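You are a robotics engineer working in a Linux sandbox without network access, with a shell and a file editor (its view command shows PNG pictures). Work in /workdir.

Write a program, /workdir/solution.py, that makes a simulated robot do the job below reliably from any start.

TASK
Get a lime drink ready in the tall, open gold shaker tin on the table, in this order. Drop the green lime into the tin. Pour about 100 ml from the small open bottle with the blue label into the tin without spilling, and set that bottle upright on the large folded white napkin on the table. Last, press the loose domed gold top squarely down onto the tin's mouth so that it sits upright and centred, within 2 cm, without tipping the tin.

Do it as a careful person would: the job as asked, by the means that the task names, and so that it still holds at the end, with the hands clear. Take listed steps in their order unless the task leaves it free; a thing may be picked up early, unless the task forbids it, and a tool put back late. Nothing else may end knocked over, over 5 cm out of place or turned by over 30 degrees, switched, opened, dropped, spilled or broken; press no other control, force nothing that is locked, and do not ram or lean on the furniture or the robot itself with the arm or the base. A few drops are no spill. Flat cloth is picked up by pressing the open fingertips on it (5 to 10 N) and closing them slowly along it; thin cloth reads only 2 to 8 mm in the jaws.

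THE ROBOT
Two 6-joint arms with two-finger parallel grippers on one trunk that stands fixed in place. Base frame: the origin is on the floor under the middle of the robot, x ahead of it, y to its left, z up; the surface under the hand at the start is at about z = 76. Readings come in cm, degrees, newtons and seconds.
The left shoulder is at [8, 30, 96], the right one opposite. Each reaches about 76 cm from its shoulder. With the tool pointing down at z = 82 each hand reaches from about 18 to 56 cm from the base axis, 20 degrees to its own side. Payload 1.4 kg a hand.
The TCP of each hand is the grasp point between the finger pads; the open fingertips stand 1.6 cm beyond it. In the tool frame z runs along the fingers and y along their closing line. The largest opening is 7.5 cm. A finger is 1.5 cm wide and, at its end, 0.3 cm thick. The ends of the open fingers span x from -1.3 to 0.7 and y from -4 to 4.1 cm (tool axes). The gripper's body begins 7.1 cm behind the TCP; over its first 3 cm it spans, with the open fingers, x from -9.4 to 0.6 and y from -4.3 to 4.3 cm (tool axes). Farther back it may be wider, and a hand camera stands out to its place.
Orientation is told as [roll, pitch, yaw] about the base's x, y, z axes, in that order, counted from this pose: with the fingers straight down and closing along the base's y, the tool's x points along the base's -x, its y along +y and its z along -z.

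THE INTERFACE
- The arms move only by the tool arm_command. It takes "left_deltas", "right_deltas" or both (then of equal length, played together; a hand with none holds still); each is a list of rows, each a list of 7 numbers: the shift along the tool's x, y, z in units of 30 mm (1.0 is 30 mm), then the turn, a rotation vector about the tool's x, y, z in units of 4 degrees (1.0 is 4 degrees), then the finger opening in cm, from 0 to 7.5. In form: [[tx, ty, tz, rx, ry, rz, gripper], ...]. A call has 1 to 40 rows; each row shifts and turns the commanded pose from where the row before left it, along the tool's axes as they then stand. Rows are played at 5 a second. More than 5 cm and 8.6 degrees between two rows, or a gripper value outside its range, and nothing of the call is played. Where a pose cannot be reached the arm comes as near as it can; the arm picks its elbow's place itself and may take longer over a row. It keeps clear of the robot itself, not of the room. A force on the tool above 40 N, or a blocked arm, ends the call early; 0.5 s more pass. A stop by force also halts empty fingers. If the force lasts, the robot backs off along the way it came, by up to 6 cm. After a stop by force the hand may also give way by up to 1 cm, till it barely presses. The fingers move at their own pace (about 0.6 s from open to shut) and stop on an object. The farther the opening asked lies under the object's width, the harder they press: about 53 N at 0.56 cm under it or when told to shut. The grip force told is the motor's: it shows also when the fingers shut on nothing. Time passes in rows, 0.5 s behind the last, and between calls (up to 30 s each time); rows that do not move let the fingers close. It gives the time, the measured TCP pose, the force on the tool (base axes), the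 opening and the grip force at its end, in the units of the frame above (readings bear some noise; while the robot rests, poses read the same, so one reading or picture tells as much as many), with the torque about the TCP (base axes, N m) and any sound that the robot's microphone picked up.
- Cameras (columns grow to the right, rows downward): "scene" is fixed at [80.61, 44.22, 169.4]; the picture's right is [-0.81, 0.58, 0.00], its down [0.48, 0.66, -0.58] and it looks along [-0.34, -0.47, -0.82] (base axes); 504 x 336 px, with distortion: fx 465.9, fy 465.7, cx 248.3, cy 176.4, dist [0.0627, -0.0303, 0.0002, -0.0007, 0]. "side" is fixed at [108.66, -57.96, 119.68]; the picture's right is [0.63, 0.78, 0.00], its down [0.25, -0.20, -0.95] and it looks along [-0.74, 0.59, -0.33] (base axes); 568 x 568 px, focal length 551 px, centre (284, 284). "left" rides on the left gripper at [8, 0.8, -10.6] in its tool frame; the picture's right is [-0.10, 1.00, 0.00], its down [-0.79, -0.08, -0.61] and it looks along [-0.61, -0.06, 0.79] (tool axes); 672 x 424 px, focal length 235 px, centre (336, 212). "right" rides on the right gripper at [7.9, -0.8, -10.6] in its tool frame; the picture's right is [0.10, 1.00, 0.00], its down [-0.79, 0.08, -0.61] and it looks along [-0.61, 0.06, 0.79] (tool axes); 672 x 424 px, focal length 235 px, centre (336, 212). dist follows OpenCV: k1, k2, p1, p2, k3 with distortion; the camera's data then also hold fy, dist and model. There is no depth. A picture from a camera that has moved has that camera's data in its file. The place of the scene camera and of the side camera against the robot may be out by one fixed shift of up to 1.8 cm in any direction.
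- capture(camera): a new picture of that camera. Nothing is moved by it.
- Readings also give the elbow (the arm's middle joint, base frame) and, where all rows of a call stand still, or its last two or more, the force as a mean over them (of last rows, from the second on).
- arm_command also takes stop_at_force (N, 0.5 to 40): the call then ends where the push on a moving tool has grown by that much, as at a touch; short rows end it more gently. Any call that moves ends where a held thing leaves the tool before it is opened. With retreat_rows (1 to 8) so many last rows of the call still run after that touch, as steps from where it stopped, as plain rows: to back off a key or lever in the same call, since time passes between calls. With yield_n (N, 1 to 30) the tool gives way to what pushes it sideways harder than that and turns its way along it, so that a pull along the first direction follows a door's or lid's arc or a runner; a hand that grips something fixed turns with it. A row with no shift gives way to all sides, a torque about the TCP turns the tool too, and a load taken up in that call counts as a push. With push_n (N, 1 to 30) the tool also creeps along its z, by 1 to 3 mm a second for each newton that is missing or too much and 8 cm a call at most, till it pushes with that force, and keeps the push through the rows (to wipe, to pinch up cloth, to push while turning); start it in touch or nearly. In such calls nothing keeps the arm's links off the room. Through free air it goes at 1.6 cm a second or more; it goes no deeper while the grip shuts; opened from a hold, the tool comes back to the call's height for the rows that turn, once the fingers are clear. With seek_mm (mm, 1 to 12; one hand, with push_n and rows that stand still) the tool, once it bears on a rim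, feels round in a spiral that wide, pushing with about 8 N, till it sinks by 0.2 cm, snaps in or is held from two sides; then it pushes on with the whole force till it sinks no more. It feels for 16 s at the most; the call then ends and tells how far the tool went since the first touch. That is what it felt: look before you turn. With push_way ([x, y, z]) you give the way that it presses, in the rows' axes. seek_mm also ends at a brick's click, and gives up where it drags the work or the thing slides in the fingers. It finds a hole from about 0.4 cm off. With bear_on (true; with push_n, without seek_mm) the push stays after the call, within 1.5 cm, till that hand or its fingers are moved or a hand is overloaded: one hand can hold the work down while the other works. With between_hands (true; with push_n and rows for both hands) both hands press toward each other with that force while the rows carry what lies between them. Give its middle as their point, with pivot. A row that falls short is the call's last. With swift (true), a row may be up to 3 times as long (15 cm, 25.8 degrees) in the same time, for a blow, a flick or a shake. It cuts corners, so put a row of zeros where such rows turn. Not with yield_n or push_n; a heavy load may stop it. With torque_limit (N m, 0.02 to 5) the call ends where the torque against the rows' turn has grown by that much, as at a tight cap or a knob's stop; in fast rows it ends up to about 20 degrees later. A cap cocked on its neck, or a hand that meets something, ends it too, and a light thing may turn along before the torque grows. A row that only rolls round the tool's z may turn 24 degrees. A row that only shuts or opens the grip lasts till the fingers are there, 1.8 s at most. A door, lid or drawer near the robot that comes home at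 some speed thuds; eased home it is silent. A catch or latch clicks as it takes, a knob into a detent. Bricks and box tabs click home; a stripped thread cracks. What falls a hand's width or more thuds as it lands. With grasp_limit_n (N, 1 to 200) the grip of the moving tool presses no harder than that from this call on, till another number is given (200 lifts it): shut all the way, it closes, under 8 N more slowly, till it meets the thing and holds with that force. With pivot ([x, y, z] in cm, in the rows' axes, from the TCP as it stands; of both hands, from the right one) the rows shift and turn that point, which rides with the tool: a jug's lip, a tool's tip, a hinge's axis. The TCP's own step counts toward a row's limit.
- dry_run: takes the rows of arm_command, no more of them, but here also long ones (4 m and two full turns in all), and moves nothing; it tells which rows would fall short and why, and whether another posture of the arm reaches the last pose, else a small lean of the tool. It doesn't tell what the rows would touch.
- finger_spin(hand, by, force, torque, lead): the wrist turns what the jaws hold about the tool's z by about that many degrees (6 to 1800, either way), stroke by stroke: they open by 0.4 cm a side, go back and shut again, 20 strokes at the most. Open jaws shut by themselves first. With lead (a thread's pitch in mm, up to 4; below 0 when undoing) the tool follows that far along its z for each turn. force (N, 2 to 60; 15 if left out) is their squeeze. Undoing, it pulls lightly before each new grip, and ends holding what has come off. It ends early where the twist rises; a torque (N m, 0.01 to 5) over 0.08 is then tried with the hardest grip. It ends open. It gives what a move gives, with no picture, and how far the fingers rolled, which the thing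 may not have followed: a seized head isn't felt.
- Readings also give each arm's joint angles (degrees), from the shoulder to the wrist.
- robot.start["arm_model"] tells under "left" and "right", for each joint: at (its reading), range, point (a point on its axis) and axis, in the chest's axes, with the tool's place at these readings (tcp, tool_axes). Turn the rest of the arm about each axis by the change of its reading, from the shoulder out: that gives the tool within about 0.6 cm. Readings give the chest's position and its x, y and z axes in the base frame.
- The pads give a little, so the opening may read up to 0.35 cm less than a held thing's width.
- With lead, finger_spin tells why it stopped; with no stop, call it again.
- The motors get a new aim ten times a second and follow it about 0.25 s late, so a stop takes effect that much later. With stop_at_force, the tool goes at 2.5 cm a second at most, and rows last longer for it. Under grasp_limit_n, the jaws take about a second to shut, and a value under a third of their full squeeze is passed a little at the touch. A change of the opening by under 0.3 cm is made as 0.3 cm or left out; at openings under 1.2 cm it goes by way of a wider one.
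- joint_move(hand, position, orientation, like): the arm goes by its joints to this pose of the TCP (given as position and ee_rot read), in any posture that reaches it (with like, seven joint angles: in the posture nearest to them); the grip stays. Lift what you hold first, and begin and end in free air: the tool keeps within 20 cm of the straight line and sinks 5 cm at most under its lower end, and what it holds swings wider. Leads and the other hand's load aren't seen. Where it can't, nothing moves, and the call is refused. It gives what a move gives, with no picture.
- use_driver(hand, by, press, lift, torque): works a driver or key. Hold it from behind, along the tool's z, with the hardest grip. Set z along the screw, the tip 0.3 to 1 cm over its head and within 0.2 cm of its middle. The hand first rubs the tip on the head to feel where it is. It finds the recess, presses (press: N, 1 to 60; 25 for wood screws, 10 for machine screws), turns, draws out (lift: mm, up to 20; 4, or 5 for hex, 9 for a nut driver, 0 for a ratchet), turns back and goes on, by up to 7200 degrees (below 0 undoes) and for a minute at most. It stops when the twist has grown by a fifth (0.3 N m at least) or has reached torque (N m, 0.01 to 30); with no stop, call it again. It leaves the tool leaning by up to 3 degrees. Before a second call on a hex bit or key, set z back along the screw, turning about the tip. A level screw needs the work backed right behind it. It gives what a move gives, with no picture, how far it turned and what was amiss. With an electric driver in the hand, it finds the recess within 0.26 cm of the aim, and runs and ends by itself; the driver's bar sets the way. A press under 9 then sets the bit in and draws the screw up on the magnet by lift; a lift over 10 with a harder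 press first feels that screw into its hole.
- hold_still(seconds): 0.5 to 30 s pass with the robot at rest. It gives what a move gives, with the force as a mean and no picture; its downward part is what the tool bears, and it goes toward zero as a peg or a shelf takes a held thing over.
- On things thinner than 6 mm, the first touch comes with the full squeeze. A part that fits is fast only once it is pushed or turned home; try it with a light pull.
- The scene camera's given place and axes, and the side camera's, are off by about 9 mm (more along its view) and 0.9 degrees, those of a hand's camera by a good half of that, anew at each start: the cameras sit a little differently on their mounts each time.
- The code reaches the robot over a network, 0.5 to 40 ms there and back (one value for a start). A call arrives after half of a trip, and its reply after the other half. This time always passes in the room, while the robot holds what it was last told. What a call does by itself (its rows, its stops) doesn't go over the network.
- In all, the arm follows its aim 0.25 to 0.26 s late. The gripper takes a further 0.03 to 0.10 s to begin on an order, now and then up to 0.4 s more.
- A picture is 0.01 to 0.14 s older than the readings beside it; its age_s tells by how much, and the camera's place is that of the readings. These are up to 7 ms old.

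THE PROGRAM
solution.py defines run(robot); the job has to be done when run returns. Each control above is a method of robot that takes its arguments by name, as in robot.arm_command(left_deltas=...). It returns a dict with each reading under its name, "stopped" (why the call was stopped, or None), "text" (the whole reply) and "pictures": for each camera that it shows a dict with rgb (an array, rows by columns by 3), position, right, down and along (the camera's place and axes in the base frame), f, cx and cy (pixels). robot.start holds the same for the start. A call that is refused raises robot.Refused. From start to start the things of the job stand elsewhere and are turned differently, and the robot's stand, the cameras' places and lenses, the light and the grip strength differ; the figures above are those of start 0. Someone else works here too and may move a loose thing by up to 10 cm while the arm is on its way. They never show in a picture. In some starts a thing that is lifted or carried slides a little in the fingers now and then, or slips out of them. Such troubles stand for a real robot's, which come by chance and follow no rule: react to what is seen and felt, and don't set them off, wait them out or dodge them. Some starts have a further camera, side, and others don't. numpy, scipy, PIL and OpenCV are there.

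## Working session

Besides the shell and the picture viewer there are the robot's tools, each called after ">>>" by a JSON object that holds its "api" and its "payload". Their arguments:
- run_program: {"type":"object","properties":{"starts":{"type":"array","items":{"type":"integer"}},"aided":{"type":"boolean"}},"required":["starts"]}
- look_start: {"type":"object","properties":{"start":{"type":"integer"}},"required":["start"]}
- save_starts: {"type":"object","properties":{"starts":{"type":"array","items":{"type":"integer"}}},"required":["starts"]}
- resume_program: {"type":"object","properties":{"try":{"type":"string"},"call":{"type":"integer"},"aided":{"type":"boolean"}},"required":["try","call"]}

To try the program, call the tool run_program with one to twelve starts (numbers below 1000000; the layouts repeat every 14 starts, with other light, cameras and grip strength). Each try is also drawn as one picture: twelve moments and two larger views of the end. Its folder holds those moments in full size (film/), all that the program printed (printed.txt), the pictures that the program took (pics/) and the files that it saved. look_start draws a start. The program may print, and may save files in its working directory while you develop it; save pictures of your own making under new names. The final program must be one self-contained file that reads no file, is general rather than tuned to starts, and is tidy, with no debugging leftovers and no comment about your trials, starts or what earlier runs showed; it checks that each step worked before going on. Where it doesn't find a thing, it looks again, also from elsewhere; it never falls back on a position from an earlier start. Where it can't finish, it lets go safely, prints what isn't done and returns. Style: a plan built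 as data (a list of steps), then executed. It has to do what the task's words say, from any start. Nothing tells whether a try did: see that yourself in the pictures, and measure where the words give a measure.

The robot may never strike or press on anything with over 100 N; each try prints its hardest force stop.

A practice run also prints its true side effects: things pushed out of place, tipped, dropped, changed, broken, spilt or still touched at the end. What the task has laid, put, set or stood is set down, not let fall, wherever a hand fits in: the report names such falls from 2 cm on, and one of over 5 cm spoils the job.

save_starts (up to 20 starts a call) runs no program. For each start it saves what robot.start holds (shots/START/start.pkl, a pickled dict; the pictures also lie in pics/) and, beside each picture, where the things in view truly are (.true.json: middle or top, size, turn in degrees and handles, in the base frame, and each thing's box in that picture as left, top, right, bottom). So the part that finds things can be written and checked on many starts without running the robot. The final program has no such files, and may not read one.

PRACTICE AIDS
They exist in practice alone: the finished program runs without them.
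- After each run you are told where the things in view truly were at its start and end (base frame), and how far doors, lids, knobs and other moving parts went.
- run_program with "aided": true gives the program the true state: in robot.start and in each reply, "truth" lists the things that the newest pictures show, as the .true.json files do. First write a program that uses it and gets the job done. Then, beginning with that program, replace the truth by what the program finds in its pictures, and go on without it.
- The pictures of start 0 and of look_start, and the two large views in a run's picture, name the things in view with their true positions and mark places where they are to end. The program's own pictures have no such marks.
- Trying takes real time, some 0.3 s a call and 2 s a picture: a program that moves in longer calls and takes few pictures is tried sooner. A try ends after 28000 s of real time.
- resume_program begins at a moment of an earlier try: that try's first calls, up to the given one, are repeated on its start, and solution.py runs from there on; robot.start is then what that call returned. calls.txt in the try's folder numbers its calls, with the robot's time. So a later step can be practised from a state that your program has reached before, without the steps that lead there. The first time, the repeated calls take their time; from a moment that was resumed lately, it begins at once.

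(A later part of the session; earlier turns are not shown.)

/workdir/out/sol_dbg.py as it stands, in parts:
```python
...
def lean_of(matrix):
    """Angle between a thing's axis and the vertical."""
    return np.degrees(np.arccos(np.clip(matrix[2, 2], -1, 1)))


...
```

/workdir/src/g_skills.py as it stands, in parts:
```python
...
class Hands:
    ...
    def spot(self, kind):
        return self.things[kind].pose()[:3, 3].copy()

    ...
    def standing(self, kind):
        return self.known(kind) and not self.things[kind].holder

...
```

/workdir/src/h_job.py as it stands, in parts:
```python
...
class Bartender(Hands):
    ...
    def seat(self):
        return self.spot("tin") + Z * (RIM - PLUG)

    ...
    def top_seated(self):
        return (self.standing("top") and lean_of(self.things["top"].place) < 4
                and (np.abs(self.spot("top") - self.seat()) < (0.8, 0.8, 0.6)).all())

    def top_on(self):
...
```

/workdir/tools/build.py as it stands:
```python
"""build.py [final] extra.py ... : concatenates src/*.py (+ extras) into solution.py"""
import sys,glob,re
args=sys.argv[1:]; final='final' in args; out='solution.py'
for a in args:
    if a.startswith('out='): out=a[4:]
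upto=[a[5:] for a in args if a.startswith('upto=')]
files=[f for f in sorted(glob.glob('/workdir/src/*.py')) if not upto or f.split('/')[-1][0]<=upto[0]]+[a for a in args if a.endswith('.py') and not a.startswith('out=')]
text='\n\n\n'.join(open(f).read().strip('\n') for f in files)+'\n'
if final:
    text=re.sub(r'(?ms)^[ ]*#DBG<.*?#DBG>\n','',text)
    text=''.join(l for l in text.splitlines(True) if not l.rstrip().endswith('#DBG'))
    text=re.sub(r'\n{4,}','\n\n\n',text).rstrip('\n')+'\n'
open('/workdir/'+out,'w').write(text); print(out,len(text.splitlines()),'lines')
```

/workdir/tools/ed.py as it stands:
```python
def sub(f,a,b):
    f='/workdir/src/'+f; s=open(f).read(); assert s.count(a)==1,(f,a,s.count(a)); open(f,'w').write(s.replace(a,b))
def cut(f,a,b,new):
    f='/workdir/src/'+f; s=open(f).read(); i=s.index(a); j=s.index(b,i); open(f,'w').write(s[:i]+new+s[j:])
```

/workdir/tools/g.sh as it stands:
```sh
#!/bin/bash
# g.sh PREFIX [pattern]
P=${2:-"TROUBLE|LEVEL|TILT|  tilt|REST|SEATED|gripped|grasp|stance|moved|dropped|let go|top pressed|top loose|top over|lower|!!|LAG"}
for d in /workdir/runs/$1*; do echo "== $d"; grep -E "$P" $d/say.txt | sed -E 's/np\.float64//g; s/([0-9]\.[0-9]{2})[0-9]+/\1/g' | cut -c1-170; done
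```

```bash
cd /workdir; python3 - <<'E'
import sys; sys.path.insert(0,'tools')
from ed import *
sub('h_job.py','''        return (self.standing("top") and lean_of(self.things["top"].place) < 4
                and (np.abs(self.spot("top") - self.seat()) < (0.8, 0.8, 0.6)).all())
''','''        if not self.standing("top"):
            return False
        offset = self.spot("top") - self.seat()
        return lean_of(self.things["top"].place) < 4 and np.linalg.norm(offset) < 0.9 and offset[2] < 0.3
''')
E
rm -rf src_bak3; cp -r src src_bak3; python3 tools/build.py dev/dbg.py
```

```text
solution.py 1889 lines
```

>>> {"api": "run_program", "payload": {"starts": [74,75,76,77,78,79,80,81,82,83,84,85], "aided": true}}

```text
start 74: the program ran to its end; ended at 334 s after 212 calls; force stops 0; side effects: none; picture: runs/040_start74/film.png
truly, at the start (base frame, cm): lime middle [47.3, 15.7, 78.3], turned -131.0 degrees; cocktail shaker middle [48.0, -4.9, 83.1], turned -146.0 degrees; soda water bottle middle [44.0, -20.9, 84.1], turned 54.0 degrees; folded napkin middle [77.0, -18.6, 76.3], turned -161.0 degrees; shaker top middle [60.0, 10.7, 80.6], turned -174.0 degrees; dip dish middle [72.0, -41.0, 78.0], turned -90.0 degrees; record brush middle [74.0, 25.0, 77.1], turned -98.0 degrees; coaster middle [74.0, 39.0, 76.3], turned -80.0 degrees; middle table drawer middle [61.3, -5.0, 63.9], slid to 0.0 (shut 0.0, open 33.0); coaster middle [74.0, 51.0, 76.3], turned -90.0 degrees; tumbler middle [73.0, -56.0, 80.6], turned -90.0 degrees
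truly, at the end (base frame, cm): lime middle [48.0, -4.9, 79.5], turned 141.0 degrees; cocktail shaker middle [48.1, -5.0, 83.1], turned -145.0 degrees; soda water bottle middle [73.0, -19.1, 84.7], turned 50.0 degrees; folded napkin middle [77.0, -18.6, 76.3], turned -160.0 degrees; shaker top middle [48.1, -5.1, 93.8], turned 168.0 degrees
truly, parts that move: middle table drawer slides from 0 (shut) to 330 (open) mm: 0 at the start, 0 to 0 on the way, 0 at the end; left table drawer slides from 0 (shut) to 330 (open) mm: 0 at the start, 0 to 0 on the way, 0 at the end
About 100 of 189 ml have been poured.
The drink is ready.

start 75: the program ran to its end; ended at 363 s after 220 calls; force stops 0; side effects: none; picture: runs/040_start75/film.png
truly, at the start (base frame, cm): lime middle [41.1, -1.5, 78.3], turned 95.0 degrees; cocktail shaker middle [59.3, 4.1, 83.1], turned -19.0 degrees; soda water bottle middle [52.2, -25.5, 84.1], turned 156.0 degrees; folded napkin middle [72.8, -14.3, 76.3], turned 109.0 degrees; shaker top middle [49.4, 23.8, 80.6], turned -28.0 degrees; dip dish middle [72.0, -36.0, 78.0], turned -90.0 degrees; record brush middle [74.0, 30.0, 77.1], turned -98.0 degrees; coaster middle [74.0, 44.0, 76.3], turned -80.0 degrees; tumbler middle [73.0, -51.0, 80.6], turned -90.0 degrees
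truly, at the end (base frame, cm): lime middle [59.2, 4.1, 79.1], turned 44.0 degrees; cocktail shaker middle [59.3, 4.1, 83.1], turned -20.0 degrees; soda water bottle middle [72.2, -14.5, 84.7], turned 148.0 degrees; folded napkin middle [72.8, -14.3, 76.3], turned 109.0 degrees; shaker top middle [59.3, 4.0, 93.8], turned -29.0 degrees
truly, parts that move: middle table drawer slides from 0 (shut) to 330 (open) mm: 0 at the start, 0 to 0 on the way, 0 at the end; right table drawer slides from 0 (shut) to 330 (open) mm: 0 at the start, 0 to 0 on the way, 0 at the end
About 102 of 190 ml have been poured.
Could not yet press the top onto the tin: the top is no longer where it was.
The drink is ready.

start 76: the program ran to its end; ended at 367 s after 216 calls; force stops 0; side effects: none; picture: runs/040_start76/film.png
truly, at the start (base frame, cm): lime middle [43.6, 9.6, 78.3], turned 62.0 degrees; cocktail shaker middle [45.1, -11.6, 83.1], turned 1.0 degrees; soda water bottle middle [55.7, -10.6, 84.1], turned -56.0 degrees; folded napkin middle [76.6, -17.2, 76.3], turned 11.0 degrees; shaker top middle [56.3, 19.4, 80.6], turned 120.0 degrees; dip dish middle [72.0, -41.0, 78.0], turned -90.0 degrees; record brush middle [74.0, 25.0, 77.1], turned -98.0 degrees; coaster middle [74.0, 39.0, 76.3], turned -80.0 degrees; coaster middle [74.0, 51.0, 76.3], turned -90.0 degrees; tumbler middle [73.0, -56.0, 80.6], turned -90.0 degrees
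truly, at the end (base frame, cm): lime middle [45.0, -11.7, 79.6], turned -40.0 degrees; cocktail shaker middle [45.1, -11.6, 83.1], turned 1.0 degrees; soda water bottle middle [74.5, -17.7, 84.7], turned -137.0 degrees; folded napkin middle [76.6, -17.2, 76.3], turned 11.0 degrees; shaker top middle [45.1, -11.7, 93.8], turned 43.0 degrees
truly, parts that move: middle table drawer slides from 0 (shut) to 330 (open) mm: 0 at the start, 0 to 0 on the way, 0 at the end; left table drawer slides from 0 (shut) to 330 (open) mm: 0 at the start, 0 to 0 on the way, 0 at the end
About 100 of 184 ml have been poured.
The drink is ready.

start 77: the program ran to its end; ended at 328 s after 204 calls; force stops 0; side effects: none; picture: runs/040_start77/film.png
truly, at the start (base frame, cm): lime middle [50.9, 13.1, 78.3], turned -98.0 degrees; cocktail shaker middle [44.9, 0.5, 83.1], turned -84.0 degrees; soda water bottle middle [51.2, -24.8, 84.1], turned 70.0 degrees; folded napkin middle [70.4, -10.9, 76.3], turned 62.0 degrees; shaker top middle [65.3, 8.6, 80.6], turned -88.0 degrees; dip dish middle [67.0, -36.0, 78.0], turned -90.0 degrees; record brush middle [69.0, 30.0, 77.1], turned -98.0 degrees; coaster middle [69.0, 44.0, 76.3], turned -80.0 degrees; tumbler middle [68.0, -51.0, 80.6], turned -90.0 degrees; coaster middle [69.0, 56.0, 76.3], turned -90.0 degrees; wine glass middle [81.0, -46.0, 86.2], turned -90.0 degrees; foil capsule middle [81.9, -17.9, 97.9], turned 90.0 degrees
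truly, at the end (base frame, cm): lime middle [44.7, 0.5, 79.1], turned -101.0 degrees; cocktail shaker middle [44.9, 0.5, 83.1], turned -84.0 degrees; soda water bottle middle [69.6, -11.1, 84.7], turned 74.0 degrees; folded napkin middle [70.4, -10.9, 76.3], turned 62.0 degrees; shaker top middle [44.8, 0.5, 93.8], turned -105.0 degrees
About 95 of 161 ml have been poured.
The drink is ready.

start 78: the program ran to its end; ended at 328 s after 209 calls; force stops 0; side effects: none; picture: runs/040_start78/film.png
truly, at the start (base frame, cm): lime middle [42.8, 4.9, 78.3], turned 28.0 degrees; cocktail shaker middle [52.0, 5.0, 83.1], turned -90.0 degrees; soda water bottle middle [42.1, -16.6, 84.1], turned 48.0 degrees; folded napkin middle [70.5, -3.1, 76.3], turned -164.0 degrees; shaker top middle [53.4, 26.3, 80.6], turned -127.0 degrees; dip dish middle [67.0, -31.0, 78.0], turned -90.0 degrees; record brush middle [69.0, 35.0, 77.1], turned -98.0 degrees; tumbler middle [68.0, -46.0, 80.6], turned -90.0 degrees; coaster middle [69.0, 49.0, 76.3], turned -80.0 degrees; wine glass middle [81.0, -41.0, 86.2], turned -90.0 degrees; coaster middle [69.0, 61.0, 76.3], turned -90.0 degrees
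truly, at the end (base frame, cm): lime middle [51.9, 5.3, 79.7], turned 25.0 degrees; cocktail shaker middle [52.0, 5.0, 83.1], turned -91.0 degrees; soda water bottle middle [69.8, -3.4, 84.7], turned 60.0 degrees; folded napkin middle [70.5, -3.1, 76.3], turned -164.0 degrees; shaker top middle [52.1, 4.9, 93.8], turned -152.0 degrees
truly, parts that move: middle table drawer slides from 0 (shut) to 330 (open) mm: 0 at the start, 0 to 0 on the way, 0 at the end
About 103 of 170 ml have been poured.
The drink is ready.

start 79: the program ran to its end; ended at 439 s after 263 calls; force stops 0; side effects: none; picture: runs/040_start79/film.png
truly, at the start (base frame, cm): lime middle [48.7, 18.7, 78.3], turned -115.0 degrees; cocktail shaker middle [54.8, -2.7, 83.1], turned 158.0 degrees; soda water bottle middle [44.9, -18.0, 84.1], turned -142.0 degrees; folded napkin middle [74.2, -13.9, 76.3], turned 125.0 degrees; shaker top middle [62.0, 14.1, 80.6], turned 2.0 degrees; dip dish middle [72.0, -36.0, 78.0], turned -90.0 degrees; record brush middle [74.0, 30.0, 77.1], turned -98.0 degrees; coaster middle [74.0, 44.0, 76.3], turned -80.0 degrees; tumbler middle [73.0, -51.0, 80.6], turned -90.0 degrees
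truly, at the end (base frame, cm): lime middle [50.9, -9.8, 79.6], turned 141.0 degrees; cocktail shaker middle [50.9, -9.8, 83.1], turned 154.0 degrees; soda water bottle middle [73.3, -14.1, 84.7], turned -176.0 degrees; folded napkin middle [74.2, -13.9, 76.3], turned 125.0 degrees; shaker top middle [50.9, -9.9, 93.8], turned -33.0 degrees
truly, parts that move: middle table drawer slides from 0 (shut) to 330 (open) mm: 0 at the start, 0 to 0 on the way, 0 at the end; left table drawer slides from 0 (shut) to 330 (open) mm: 0 at the start, 0 to 0 on the way, 0 at the end
Could not yet drop the lime into the tin: the tin is no longer where it was.
About 97 of 181 ml have been poured.
Could not yet press the top onto the tin: stopped in row 28 (left hand): the held thing left the tool; the commanded pose is now the measured one.
The drink is ready.

start 80: the program ran to its end; ended at 350 s after 212 calls; force stops 0; side effects: none; picture: runs/040_start80/film.png
truly, at the start (base frame, cm): lime middle [42.8, 10.6, 78.3], turned 100.0 degrees; cocktail shaker middle [46.1, -9.0, 83.1], turned 79.0 degrees; soda water bottle middle [46.1, -24.6, 84.1], turned 159.0 degrees; folded napkin middle [68.6, -16.6, 76.3], turned -133.0 degrees; shaker top middle [57.7, 7.8, 80.6], turned -123.0 degrees; record brush middle [69.0, 25.0, 77.1], turned -98.0 degrees; coaster middle [69.0, 39.0, 76.3], turned -80.0 degrees; dip dish middle [67.0, -41.0, 78.0], turned -90.0 degrees; middle table drawer middle [56.3, -5.0, 63.9], slid to 0.0 (shut 0.0, open 33.0)
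truly, at the end (base frame, cm): lime middle [46.1, -9.1, 79.6], turned 146.0 degrees; cocktail shaker middle [46.2, -9.1, 83.1], turned 79.0 degrees; soda water bottle middle [67.4, -16.7, 84.7], turned 165.0 degrees; folded napkin middle [68.6, -16.6, 76.3], turned -133.0 degrees; shaker top middle [46.2, -9.2, 93.8], turned -144.0 degrees
truly, parts that move: middle table drawer slides from 0 (shut) to 330 (open) mm: 0 at the start, 0 to 0 on the way, 0 at the end
About 94 of 147 ml have been poured.
The drink is ready.

start 81: the program ran to its end; ended at 313 s after 206 calls; force stops 0; side effects: none; picture: runs/040_start81/film.png
truly, at the start (base frame, cm): lime middle [41.0, 21.6, 78.3], turned 139.0 degrees; cocktail shaker middle [45.5, 0.6, 83.1], turned -18.0 degrees; soda water bottle middle [39.6, -24.8, 84.1], turned -121.0 degrees; folded napkin middle [63.7, -8.5, 76.3], turned -147.0 degrees; shaker top middle [62.9, 10.5, 80.6], turned -78.0 degrees; record brush middle [69.0, 30.0, 77.1], turned -98.0 degrees; coaster middle [69.0, 44.0, 76.3], turned -80.0 degrees; dip dish middle [67.0, -36.0, 78.0], turned -90.0 degrees; coaster middle [69.0, 56.0, 76.3], turned -90.0 degrees; middle table drawer middle [56.3, 0.0, 63.9], slid to 0.0 (shut 0.0, open 33.0); tumbler middle [68.0, -51.0, 80.6], turned -90.0 degrees
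truly, at the end (base frame, cm): lime middle [45.5, 0.5, 79.6], turned 174.0 degrees; cocktail shaker middle [45.6, 0.6, 83.1], turned -19.0 degrees; soda water bottle middle [63.1, -8.7, 84.7], turned -145.0 degrees; folded napkin middle [63.7, -8.5, 76.3], turned -147.0 degrees; shaker top middle [45.5, 0.6, 93.8], turned -96.0 degrees
truly, parts that move: middle table drawer slides from 0 (shut) to 330 (open) mm: 0 at the start, 0 to 0 on the way, 0 at the end
About 105 of 193 ml have been poured.
The drink is ready.

start 82: the program ran to its end; ended at 355 s after 217 calls; force stops 0; side effects: none; picture: runs/040_start82/film.png
truly, at the start (base frame, cm): lime middle [47.6, 23.5, 78.3], turned 35.0 degrees; cocktail shaker middle [63.9, -0.4, 83.1], turned -165.0 degrees; soda water bottle middle [49.5, -4.2, 84.1], turned 161.0 degrees; folded napkin middle [69.0, -20.0, 76.3], turned -90.0 degrees; shaker top middle [66.0, 14.2, 80.6], turned 142.0 degrees; dip dish middle [72.0, -36.0, 78.0], turned -90.0 degrees; record brush middle [74.0, 30.0, 77.1], turned -98.0 degrees; coaster middle [74.0, 44.0, 76.3], turned -80.0 degrees; tumbler middle [73.0, -51.0, 80.6], turned -90.0 degrees; right table drawer middle [61.3, -58.7, 63.9], slid to 0.0 (shut 0.0, open 33.0); middle table drawer middle [61.3, 0.0, 63.9], slid to 0.0 (shut 0.0, open 33.0); coaster middle [74.0, 56.0, 76.3], turned -90.0 degrees
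truly, at the end (base frame, cm): lime middle [64.0, -0.4, 79.6], turned -20.0 degrees; cocktail shaker middle [63.9, -0.5, 83.1], turned -164.0 degrees; soda water bottle middle [68.3, -20.0, 84.7], turned 139.0 degrees; folded napkin middle [69.0, -20.0, 76.3], turned -90.0 degrees; shaker top middle [64.0, -0.5, 93.8], turned 133.0 degrees
truly, parts that move: right table drawer slides from 0 (shut) to 330 (open) mm: 0 at the start, 0 to 0 on the way, 0 at the end; middle table drawer slides from 0 (shut) to 330 (open) mm: 0 at the start, 0 to 0 on the way, 0 at the end; left table drawer slides from 0 (shut) to 330 (open) mm: 0 at the start, 0 to 0 on the way, 0 at the end
About 103 of 203 ml have been poured.
The drink is ready.

start 83: the program ran to its end; ended at 347 s after 215 calls; force stops 0; side effects: none; picture: runs/040_start83/film.png
truly, at the start (base frame, cm): lime middle [46.3, 1.1, 78.3], turned -50.0 degrees; cocktail shaker middle [54.8, -16.9, 83.1], turned -38.0 degrees; soda water bottle middle [54.6, -33.0, 84.1], turned 8.0 degrees; folded napkin middle [78.1, -19.0, 76.3], turned 83.0 degrees; shaker top middle [51.1, 18.5, 80.6], turned 154.0 degrees; dip dish middle [72.0, -41.0, 78.0], turned -90.0 degrees; record brush middle [74.0, 25.0, 77.1], turned -98.0 degrees; coaster middle [74.0, 39.0, 76.3], turned -80.0 degrees; coaster middle [74.0, 51.0, 76.3], turned -90.0 degrees; tumbler middle [73.0, -56.0, 80.6], turned -90.0 degrees
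truly, at the end (base frame, cm): lime middle [54.9, -16.9, 79.5], turned -48.0 degrees; cocktail shaker middle [54.8, -17.0, 83.1], turned -38.0 degrees; soda water bottle middle [76.9, -19.5, 84.7], turned 36.0 degrees; folded napkin middle [78.1, -19.0, 76.3], turned 83.0 degrees; shaker top middle [54.9, -17.0, 93.8], turned 128.0 degrees
truly, parts that move: middle table drawer slides from 0 (shut) to 330 (open) mm: 0 at the start, 0 to 0 on the way, 0 at the end; right table drawer slides from 0 (shut) to 330 (open) mm: 0 at the start, 0 to 0 on the way, 0 at the end
About 96 of 158 ml have been poured.
The drink is ready.

start 84: the program ran to its end; ended at 456 s after 291 calls; force stops 0; side effects: none; picture: runs/040_start84/film.png
truly, at the start (base frame, cm): lime middle [51.0, 6.4, 78.3], turned 76.0 degrees; cocktail shaker middle [62.5, 4.5, 83.1], turned 108.0 degrees; soda water bottle middle [48.7, -12.5, 84.1], turned 171.0 degrees; folded napkin middle [64.0, -15.0, 76.3], turned -90.0 degrees; shaker top middle [44.0, 29.8, 80.6], turned -12.0 degrees; dip dish middle [67.0, -31.0, 78.0], turned -90.0 degrees; record brush middle [69.0, 35.0, 77.1], turned -98.0 degrees; tumbler middle [68.0, -46.0, 80.6], turned -90.0 degrees; coaster middle [69.0, 49.0, 76.3], turned -80.0 degrees; wine glass middle [81.0, -41.0, 86.2], turned -90.0 degrees; coaster middle [69.0, 61.0, 76.3], turned -90.0 degrees
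truly, at the end (base frame, cm): lime middle [62.4, 4.7, 79.9], turned 43.0 degrees; cocktail shaker middle [62.5, 4.5, 83.1], turned 108.0 degrees; soda water bottle middle [63.9, -15.0, 84.7], turned 150.0 degrees; folded napkin middle [64.0, -15.0, 76.3], turned -90.0 degrees; shaker top middle [62.5, 4.5, 93.8], turned -36.0 degrees
truly, parts that move: middle table drawer slides from 0 (shut) to 330 (open) mm: 0 at the start, 0 to 0 on the way, 0 at the end
Could not yet pour 100 ml into the tin: stopped in row 21 (right hand): the held thing left the tool; the commanded pose is now the measured one.
Could not yet pour 100 ml into the tin: stopped in row 24 (right hand): the held thing left the tool; the commanded pose is now the measured one.
About 112 of 182 ml have been poured.
The drink is ready.

start 85: the program ran to its end; ended at 363 s after 223 calls; force stops 0; side effects: none; picture: runs/040_start85/film.png
truly, at the start (base frame, cm): lime middle [34.3, 17.2, 78.3], turned -102.0 degrees; cocktail shaker middle [43.4, -4.8, 83.1], turned 151.0 degrees; soda water bottle middle [32.1, -24.5, 84.1], turned 22.0 degrees; folded napkin middle [65.0, -7.2, 76.3], turned 102.0 degrees; shaker top middle [48.9, 22.8, 80.6], turned -60.0 degrees; dip dish middle [62.0, -36.0, 78.0], turned -90.0 degrees; record brush middle [64.0, 30.0, 77.1], turned -98.0 degrees; coaster middle [64.0, 44.0, 76.3], turned -80.0 degrees; tumbler middle [63.0, -51.0, 80.6], turned -90.0 degrees; coaster middle [64.0, 56.0, 76.3], turned -90.0 degrees; left table drawer middle [51.3, 58.7, 63.9], slid to 0.0 (shut 0.0, open 33.0); right table drawer middle [51.3, -58.7, 63.9], slid to 0.0 (shut 0.0, open 33.0); wine glass middle [76.0, -46.0, 86.2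], turned -90.0 degrees; foil capsule middle [76.9, -17.9, 97.9], turned 90.0 degrees; middle table drawer middle [51.3, 0.0, 63.9], slid to 0.0 (shut 0.0, open 33.0); screw cap middle [77.1, -10.3, 90.0], turned 90.0 degrees
truly, at the end (base frame, cm): lime middle [43.5, -4.8, 79.5], turned -59.0 degrees; cocktail shaker middle [43.4, -4.9, 83.1], turned 151.0 degrees; soda water bottle middle [64.4, -7.3, 84.7], turned -11.0 degrees; folded napkin middle [65.0, -7.2, 76.3], turned 102.0 degrees; shaker top middle [43.4, -4.9, 93.8], turned -91.0 degrees; screw cap middle [76.2, -17.9, 112.7], turned 90.0 degrees
truly, parts that move: left table drawer slides from 0 (shut) to 330 (open) mm: 0 at the start, 0 to 0 on the way, 0 at the end; right table drawer slides from 0 (shut) to 330 (open) mm: 0 at the start, 0 to 0 on the way, 0 at the end; middle table drawer slides from 0 (shut) to 330 (open) mm: 0 at the start, 0 to 0 on the way, 0 at the end
About 98 of 170 ml have been poured.
Could not yet press the top onto the tin: the top is no longer where it was.
The drink is ready.
```

```bash
cd /workdir; tools/g.sh 040 "TROUBLE|SEATED|let go|find top" | cut -c1-130
```

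```text
== /workdir/runs/040_start74
[215.2] let go bottle [ 73.16 -19.18  76.72] 0.7 ([72.8, -19.1, 84.8], 1, [76.6, 93.0])
[330.4] SEATED 2 [-0.04 -0.07 -0.02] 0.57 ([48.1, -5.1, 93.8], 0, [89.2, 98.4]) ([48.1, -5.0, 83.1], 0, [76.0, 90.2])
== /workdir/runs/040_start75
[225.3] let go bottle [ 72.39 -14.56  76.75] 1.8 ([71.9, -14.5, 84.8], 2, [76.6, 93.0])
[246.9] TROUBLE press the top onto the tin the top is no longer where it was
[359.7] SEATED 2 [-0.07 -0.13 -0.08] 0.50 ([59.3, 4.0, 93.8], 0, [89.2, 98.4]) ([59.3, 4.1, 83.1], 0, [76.0, 90.2])
== /workdir/runs/040_start76
[237.1] let go bottle [ 74.42 -17.91  76.74] 0.5 ([74.5, -17.7, 84.7], 0, [76.6, 92.8])
[362.8] SEATED 2 [-0.09 -0.   -0.13] 0.84 ([45.1, -11.7, 93.8], 0, [89.2, 98.4]) ([45.1, -11.6, 83.1], 0, [76.0, 90.2])
== /workdir/runs/040_start77
[212.6] let go bottle [ 69.55 -11.29  76.9 ] 0.9 ([69.5, -11.1, 84.8], 1, [76.6, 92.9])
[325.0] SEATED 2 [-0.15  0.1  -0.03] 0.24 ([44.8, 0.5, 93.8], 0, [89.2, 98.4]) ([44.9, 0.5, 83.1], 0, [76.0, 90.2])
== /workdir/runs/040_start78
[208.1] let go bottle [69.62 -3.29 76.85] 1.5 ([69.6, -3.5, 84.8], 2, [76.6, 93.0])
[324.8] SEATED 2 [-0.04 -0.   -0.11] 0.12 ([52.1, 4.9, 93.8], 0, [89.2, 98.4]) ([52.0, 5.0, 83.1], 0, [76.0, 90.2])
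== /workdir/runs/040_start79
[ 89.6] TROUBLE drop the lime into the tin the tin is no longer where it was
[240.7] let go bottle [ 73.35 -14.05  76.72] 0.8 ([73.2, -14.1, 84.8], 1, [76.6, 92.9])
[283.8] TROUBLE press the top onto the tin stopped in row 28 (left hand): the held thing left the tool; the commanded pose is now 
[286.2] let go top [62.16 14.4  82.7 ] 0.4 ([63.4, 14.5, 80.6], 0, [76.0, 85.3])
[321.6] find top Counter({'tin': 6, 'napkin': 5, 'top': 4})
[435.4] SEATED 2 [ 0.01 -0.02 -0.08] 0.45 ([50.9, -9.9, 93.8], 0, [89.2, 98.4]) ([50.9, -9.8, 83.1], 0, [76.0, 90.2])
== /workdir/runs/040_start80
[227.8] let go bottle [ 67.58 -16.87  76.72] 0.9 ([67.3, -16.7, 84.8], 0, [76.6, 92.9])
[346.9] SEATED 2 [-0.14 -0.08 -0.07] 0.66 ([46.2, -9.2, 93.8], 0, [89.2, 98.4]) ([46.2, -9.1, 83.1], 0, [76.0, 90.2])
== /workdir/runs/040_start81
[198.4] let go bottle [63.   -8.56 76.72] 2.0 ([62.8, -8.8, 84.8], 2, [76.6, 93.0])
[310.8] SEATED 2 [-0.08  0.02 -0.04] 0.25 ([45.5, 0.6, 93.8], 0, [89.2, 98.4]) ([45.6, 0.6, 83.1], 0, [76.0, 90.2])
== /workdir/runs/040_start82
[229.7] let go bottle [ 68.28 -20.04  76.71] 2.1 ([68.0, -20.0, 84.8], 2, [76.6, 93.1])
[351.4] SEATED 2 [-0.05  0.08 -0.06] 0.61 ([64.0, -0.5, 93.8], 0, [89.2, 98.4]) ([63.9, -0.5, 83.1], 0, [76.0, 90.2])
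== /workdir/runs/040_start83
[220.4] let go bottle [ 77.07 -19.6   76.82] 0.5 ([76.9, -19.5, 84.7], 0, [76.6, 92.9])
[343.1] SEATED 2 [-0.04 -0.01 -0.15] 0.48 ([54.9, -17.0, 93.8], 0, [89.2, 98.4]) ([54.8, -17.0, 83.1], 0, [76.0, 90.2])
== /workdir/runs/040_start84
[130.0] TROUBLE pour 100 ml into the tin stopped in row 21 (right hand): the held thing left the tool; the commanded pose is now t
[134.8] let go bottle [ 49.47 -12.3   81.27] 1.4 ([47.7, -12.9, 84.1], 0, [76.0, 92.2])
[181.8] TROUBLE pour 100 ml into the tin stopped in row 24 (right hand): the held thing left the tool; the commanded pose is now t
[186.5] let go bottle [ 48.97 -12.46  83.61] 4.1 ([47.3, -13.2, 84.1], 1, [76.0, 92.3])
[317.9] let go bottle [ 63.62 -15.15  77.18] 1.8 ([63.0, -15.2, 84.9], 6, [76.5, 93.4])
[453.0] SEATED 2 [-0.3   0.02 -0.01] 0.99 ([62.5, 4.5, 93.8], 0, [89.2, 98.4]) ([62.5, 4.5, 83.1], 0, [76.0, 90.2])
== /workdir/runs/040_start85
[218.0] let go bottle [64.4  -7.7  76.81] 0.9 ([64.3, -7.3, 84.7], 0, [76.6, 92.9])
[240.2] TROUBLE press the top onto the tin the top is no longer where it was
[359.2] SEATED 2 [ 0.13 -0.13 -0.09] 0.24 ([43.4, -4.9, 93.8], 0, [89.2, 98.4]) ([43.4, -4.9, 83.1], 0, [76.0, 90.2])
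```

```bash
cd /workdir; grep -rn "LIFT\b" src_bak1 src_bak2 old 2>/dev/null | grep -v "^Binary" | grep -iE "glide|pace|LIFT =" | cut -c1-220 | head -20; ls old; for f in runs/0*/say.txt; do grep -H -B1 -m3 "left the tool" $f | grep -E "!!|gripped" | cut -c1-120; done | head -70
```

```text
src_bak2/g_skills.py:19:LIFT = 10.0
src_bak2/g_skills.py:244:        self.rig.glide(arm, shifted(arm.tool(arm.target), Z * LIFT), pace=0.4)
src_v1
runs/015_start36/say.txt-[ 55.2] gripped bottle 5.28 off centre [0.14 0.06 0.02]
runs/015_start36/say.txt:[ 56.9] !! ['stopped in row 7 (right hand): the held thing left the tool; the commanded pose is
runs/017_start1/say.txt-[263.4] gripped top 4.48 off centre [0.12 0.04 0.02] square 0.04
runs/017_start1/say.txt:[268.1] !! ['stopped in row 8 (left hand): the held thing left the tool; the commanded pose is n
runs/023_start7/say.txt-[ 58.5] gripped bottle 5.38 off centre [-0.05  0.08 -0.03] square -0.09
runs/023_start7/say.txt:[ 58.5] !! ['stopped in row 13 (right hand): the held thing left the tool; the commanded pose is
runs/023_start7/say.txt:[ 64.3] !! ['stopped in row 3 (right hand): the held thing left the tool; the commanded pose is 
runs/023_start7/say.txt-[117.1] gripped bottle 5.32 off centre [-0.24  0.02 -0.03] square -0.1
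runs/023_start7/say.txt:[117.1] !! ['stopped in row 11 (right hand): the held thing left the tool; the commanded pose is
runs/024_start6/say.txt-[267.8] gripped top 4.45 off centre [-0.3   0.06 -0.14] square -0.01
runs/024_start6/say.txt:[271.7] !! ['stopped in row 8 (right hand): the held thing left the tool; the commanded pose is 
runs/026_start23/say.txt-[272.4] gripped top 4.42 off centre [ 0.06 -0.02 -0.06] square 0.3
runs/026_start23/say.txt:[276.5] !! ['stopped in row 10 (left hand): the held thing left the tool; the commanded pose is
runs/027_start32/say.txt-[154.9] gripped bottle 5.22 off centre [ 0.02  0.05 -0.07] square 0.05
runs/027_start32/say.txt:[154.9] !! ['stopped in row 12 (right hand): the held thing left the tool; the commanded pose i
runs/027_start36/say.txt-[442.7] gripped top 4.51 off centre [0.07 0.03 0.05] square -0.13
runs/027_start36/say.txt:[449.4] !! ['stopped in row 6 (left hand): the held thing left the tool; the commanded pose is 
runs/030_start4/say.txt-[ 51.5] gripped top 4.54 off centre [0.11 0.03 0.07] square -0.14
runs/030_start4/say.txt:[ 51.5] !! ['stopped in row 28 (left hand): the held thing left the tool; the commanded pose is 
runs/032_start44/say.txt:[299.3] !! ['heard: thud', 'stopped in row 10 (left hand): the held thing left the tool; the co
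runs/035_start50/say.txt-[ 75.5] gripped bottle 5.33 off centre [ 0.04  0.04 -0.09] square 0.05
runs/035_start50/say.txt:[ 75.5] !! ['stopped in row 16 (right hand): the held thing left the tool; the commanded pose i
runs/039_start70/say.txt-[ 52.6] gripped top 4.44 off centre [ 0.13  0.02 -0.09] square -0.05
runs/039_start70/say.txt:[ 52.6] !! ['stopped in row 23 (left hand): the held thing left the tool; the commanded pose is
runs/040_start79/say.txt-[277.5] gripped top 4.44 off centre [ 0.12 -0.03 -0.04] square 0.01
runs/040_start79/say.txt:[277.5] !! ['stopped in row 28 (left hand): the held thing left the tool; the commanded pose is
runs/040_start84/say.txt-[125.5] gripped bottle 5.32 off centre [-0.08  0.01 -0.11] square -0.06
runs/040_start84/say.txt:[125.5] !! ['stopped in row 21 (right hand): the held thing left the tool; the commanded pose i
runs/040_start84/say.txt-[176.6] gripped bottle 5.21 off centre [-0.11 -0.01 -0.04] square 0.0
runs/040_start84/say.txt:[176.6] !! ['stopped in row 24 (right hand): the held thing left the tool; the commanded pose i
```

```bash
cd /workdir && ls && grep -n "pace" src/*.py && wc -l src/*.py
```

```text
dev
old
out
pics
runs
shots
solution.py
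src
src_bak1
src_bak2
src_bak3
start0
tools
src/c_things.py:23:BALL = lathed(*[(np.sin(a), 1 - np.cos(a)) for a in np.linspace(0.05, np.pi - 0.05, 17)])
src/c_things.py:75:                for z in np.linspace(min(r, height / 2), max(height - r, height / 2), 4)]
src/c_things.py:80:    links = [elbow + (pitch - elbow) * k for k in np.linspace(0, 1, LINK_BALLS - 2)]
src/d_vision.py:155:            changes = np.resize(best, (count, 6)) + width * draws[:count] * np.linspace(0.1, 1.2, count)[:, None]
src/d_vision.py:167:        points = moved(seen, lathed(*[(2.6, height) for height in np.linspace(LABEL[0] + 0.6, LABEL[1] - 0.6, 5)]))
src/f_motion.py:11:    return np.linspace(start, end, int(np.abs(end - start).max() / 3) + 2)
src/f_motion.py:77:    def rows(self, arm, path, pace):
src/f_motion.py:78:        """Rows that lead an arm along a path, softly at both ends; pace is the longest row in cm."""
src/f_motion.py:84:        time = np.linspace(0, 1, int(1.5 * way[-1] / pace) + 3)[1:]
src/f_motion.py:115:    def follow(self, arm, path, pace=4.0):
src/f_motion.py:119:        self.send(arm, self.rows(arm, path, pace) + [[0] * 6 + [arm.grip]])
src/f_motion.py:141:    def glide(self, arm, goal, pace=1.5):
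src/f_motion.py:143:        self.follow(arm, arm.solve(line(arm.tool(arm.target), goal)), pace)
src/g_skills.py:89:            self.rig.glide(arm, shifted(arm.tool(), Z * max(100 - arm.tool()[2, 3], 0)), pace=4)
src/g_skills.py:121:            sights = np.linspace(eye, marks, 16)
src/g_skills.py:252:        self.rig.glide(arm, shifted(arm.tool(arm.target), Z * LIFT), pace=0.4)
src/g_skills.py:308:        self.rig.glide(arm, above(0.5), pace=0.4)
src/h_job.py:146:        def tilt_to(tilt, pace):
src/h_job.py:147:            tilts = np.linspace(lean_of(arm.tool(arm.target) @ arm.held.place), tilt, 40)
src/h_job.py:148:            self.rig.follow(arm, arm.solve(np.array([stance.tool(arm.held.place, tin, k) for k in tilts])), pace)
src/h_job.py:153:            tilt_to(DRY_TILT, pace=3)
src/h_job.py:159:                tilt_to(told, pace=0.55)
src/h_job.py:170:            tilt_to(0, pace=3)
src/h_job.py:280:        self.rig.glide(arm, upright, pace=0.5)
  113 src/a_head.py
  154 src/b_arm.py
   83 src/c_things.py
  261 src/d_vision.py
  171 src/e_scene.py
   54 src/e_soda.py
  225 src/f_motion.py
  379 src/g_skills.py
  379 src/h_job.py
 1819 total
```

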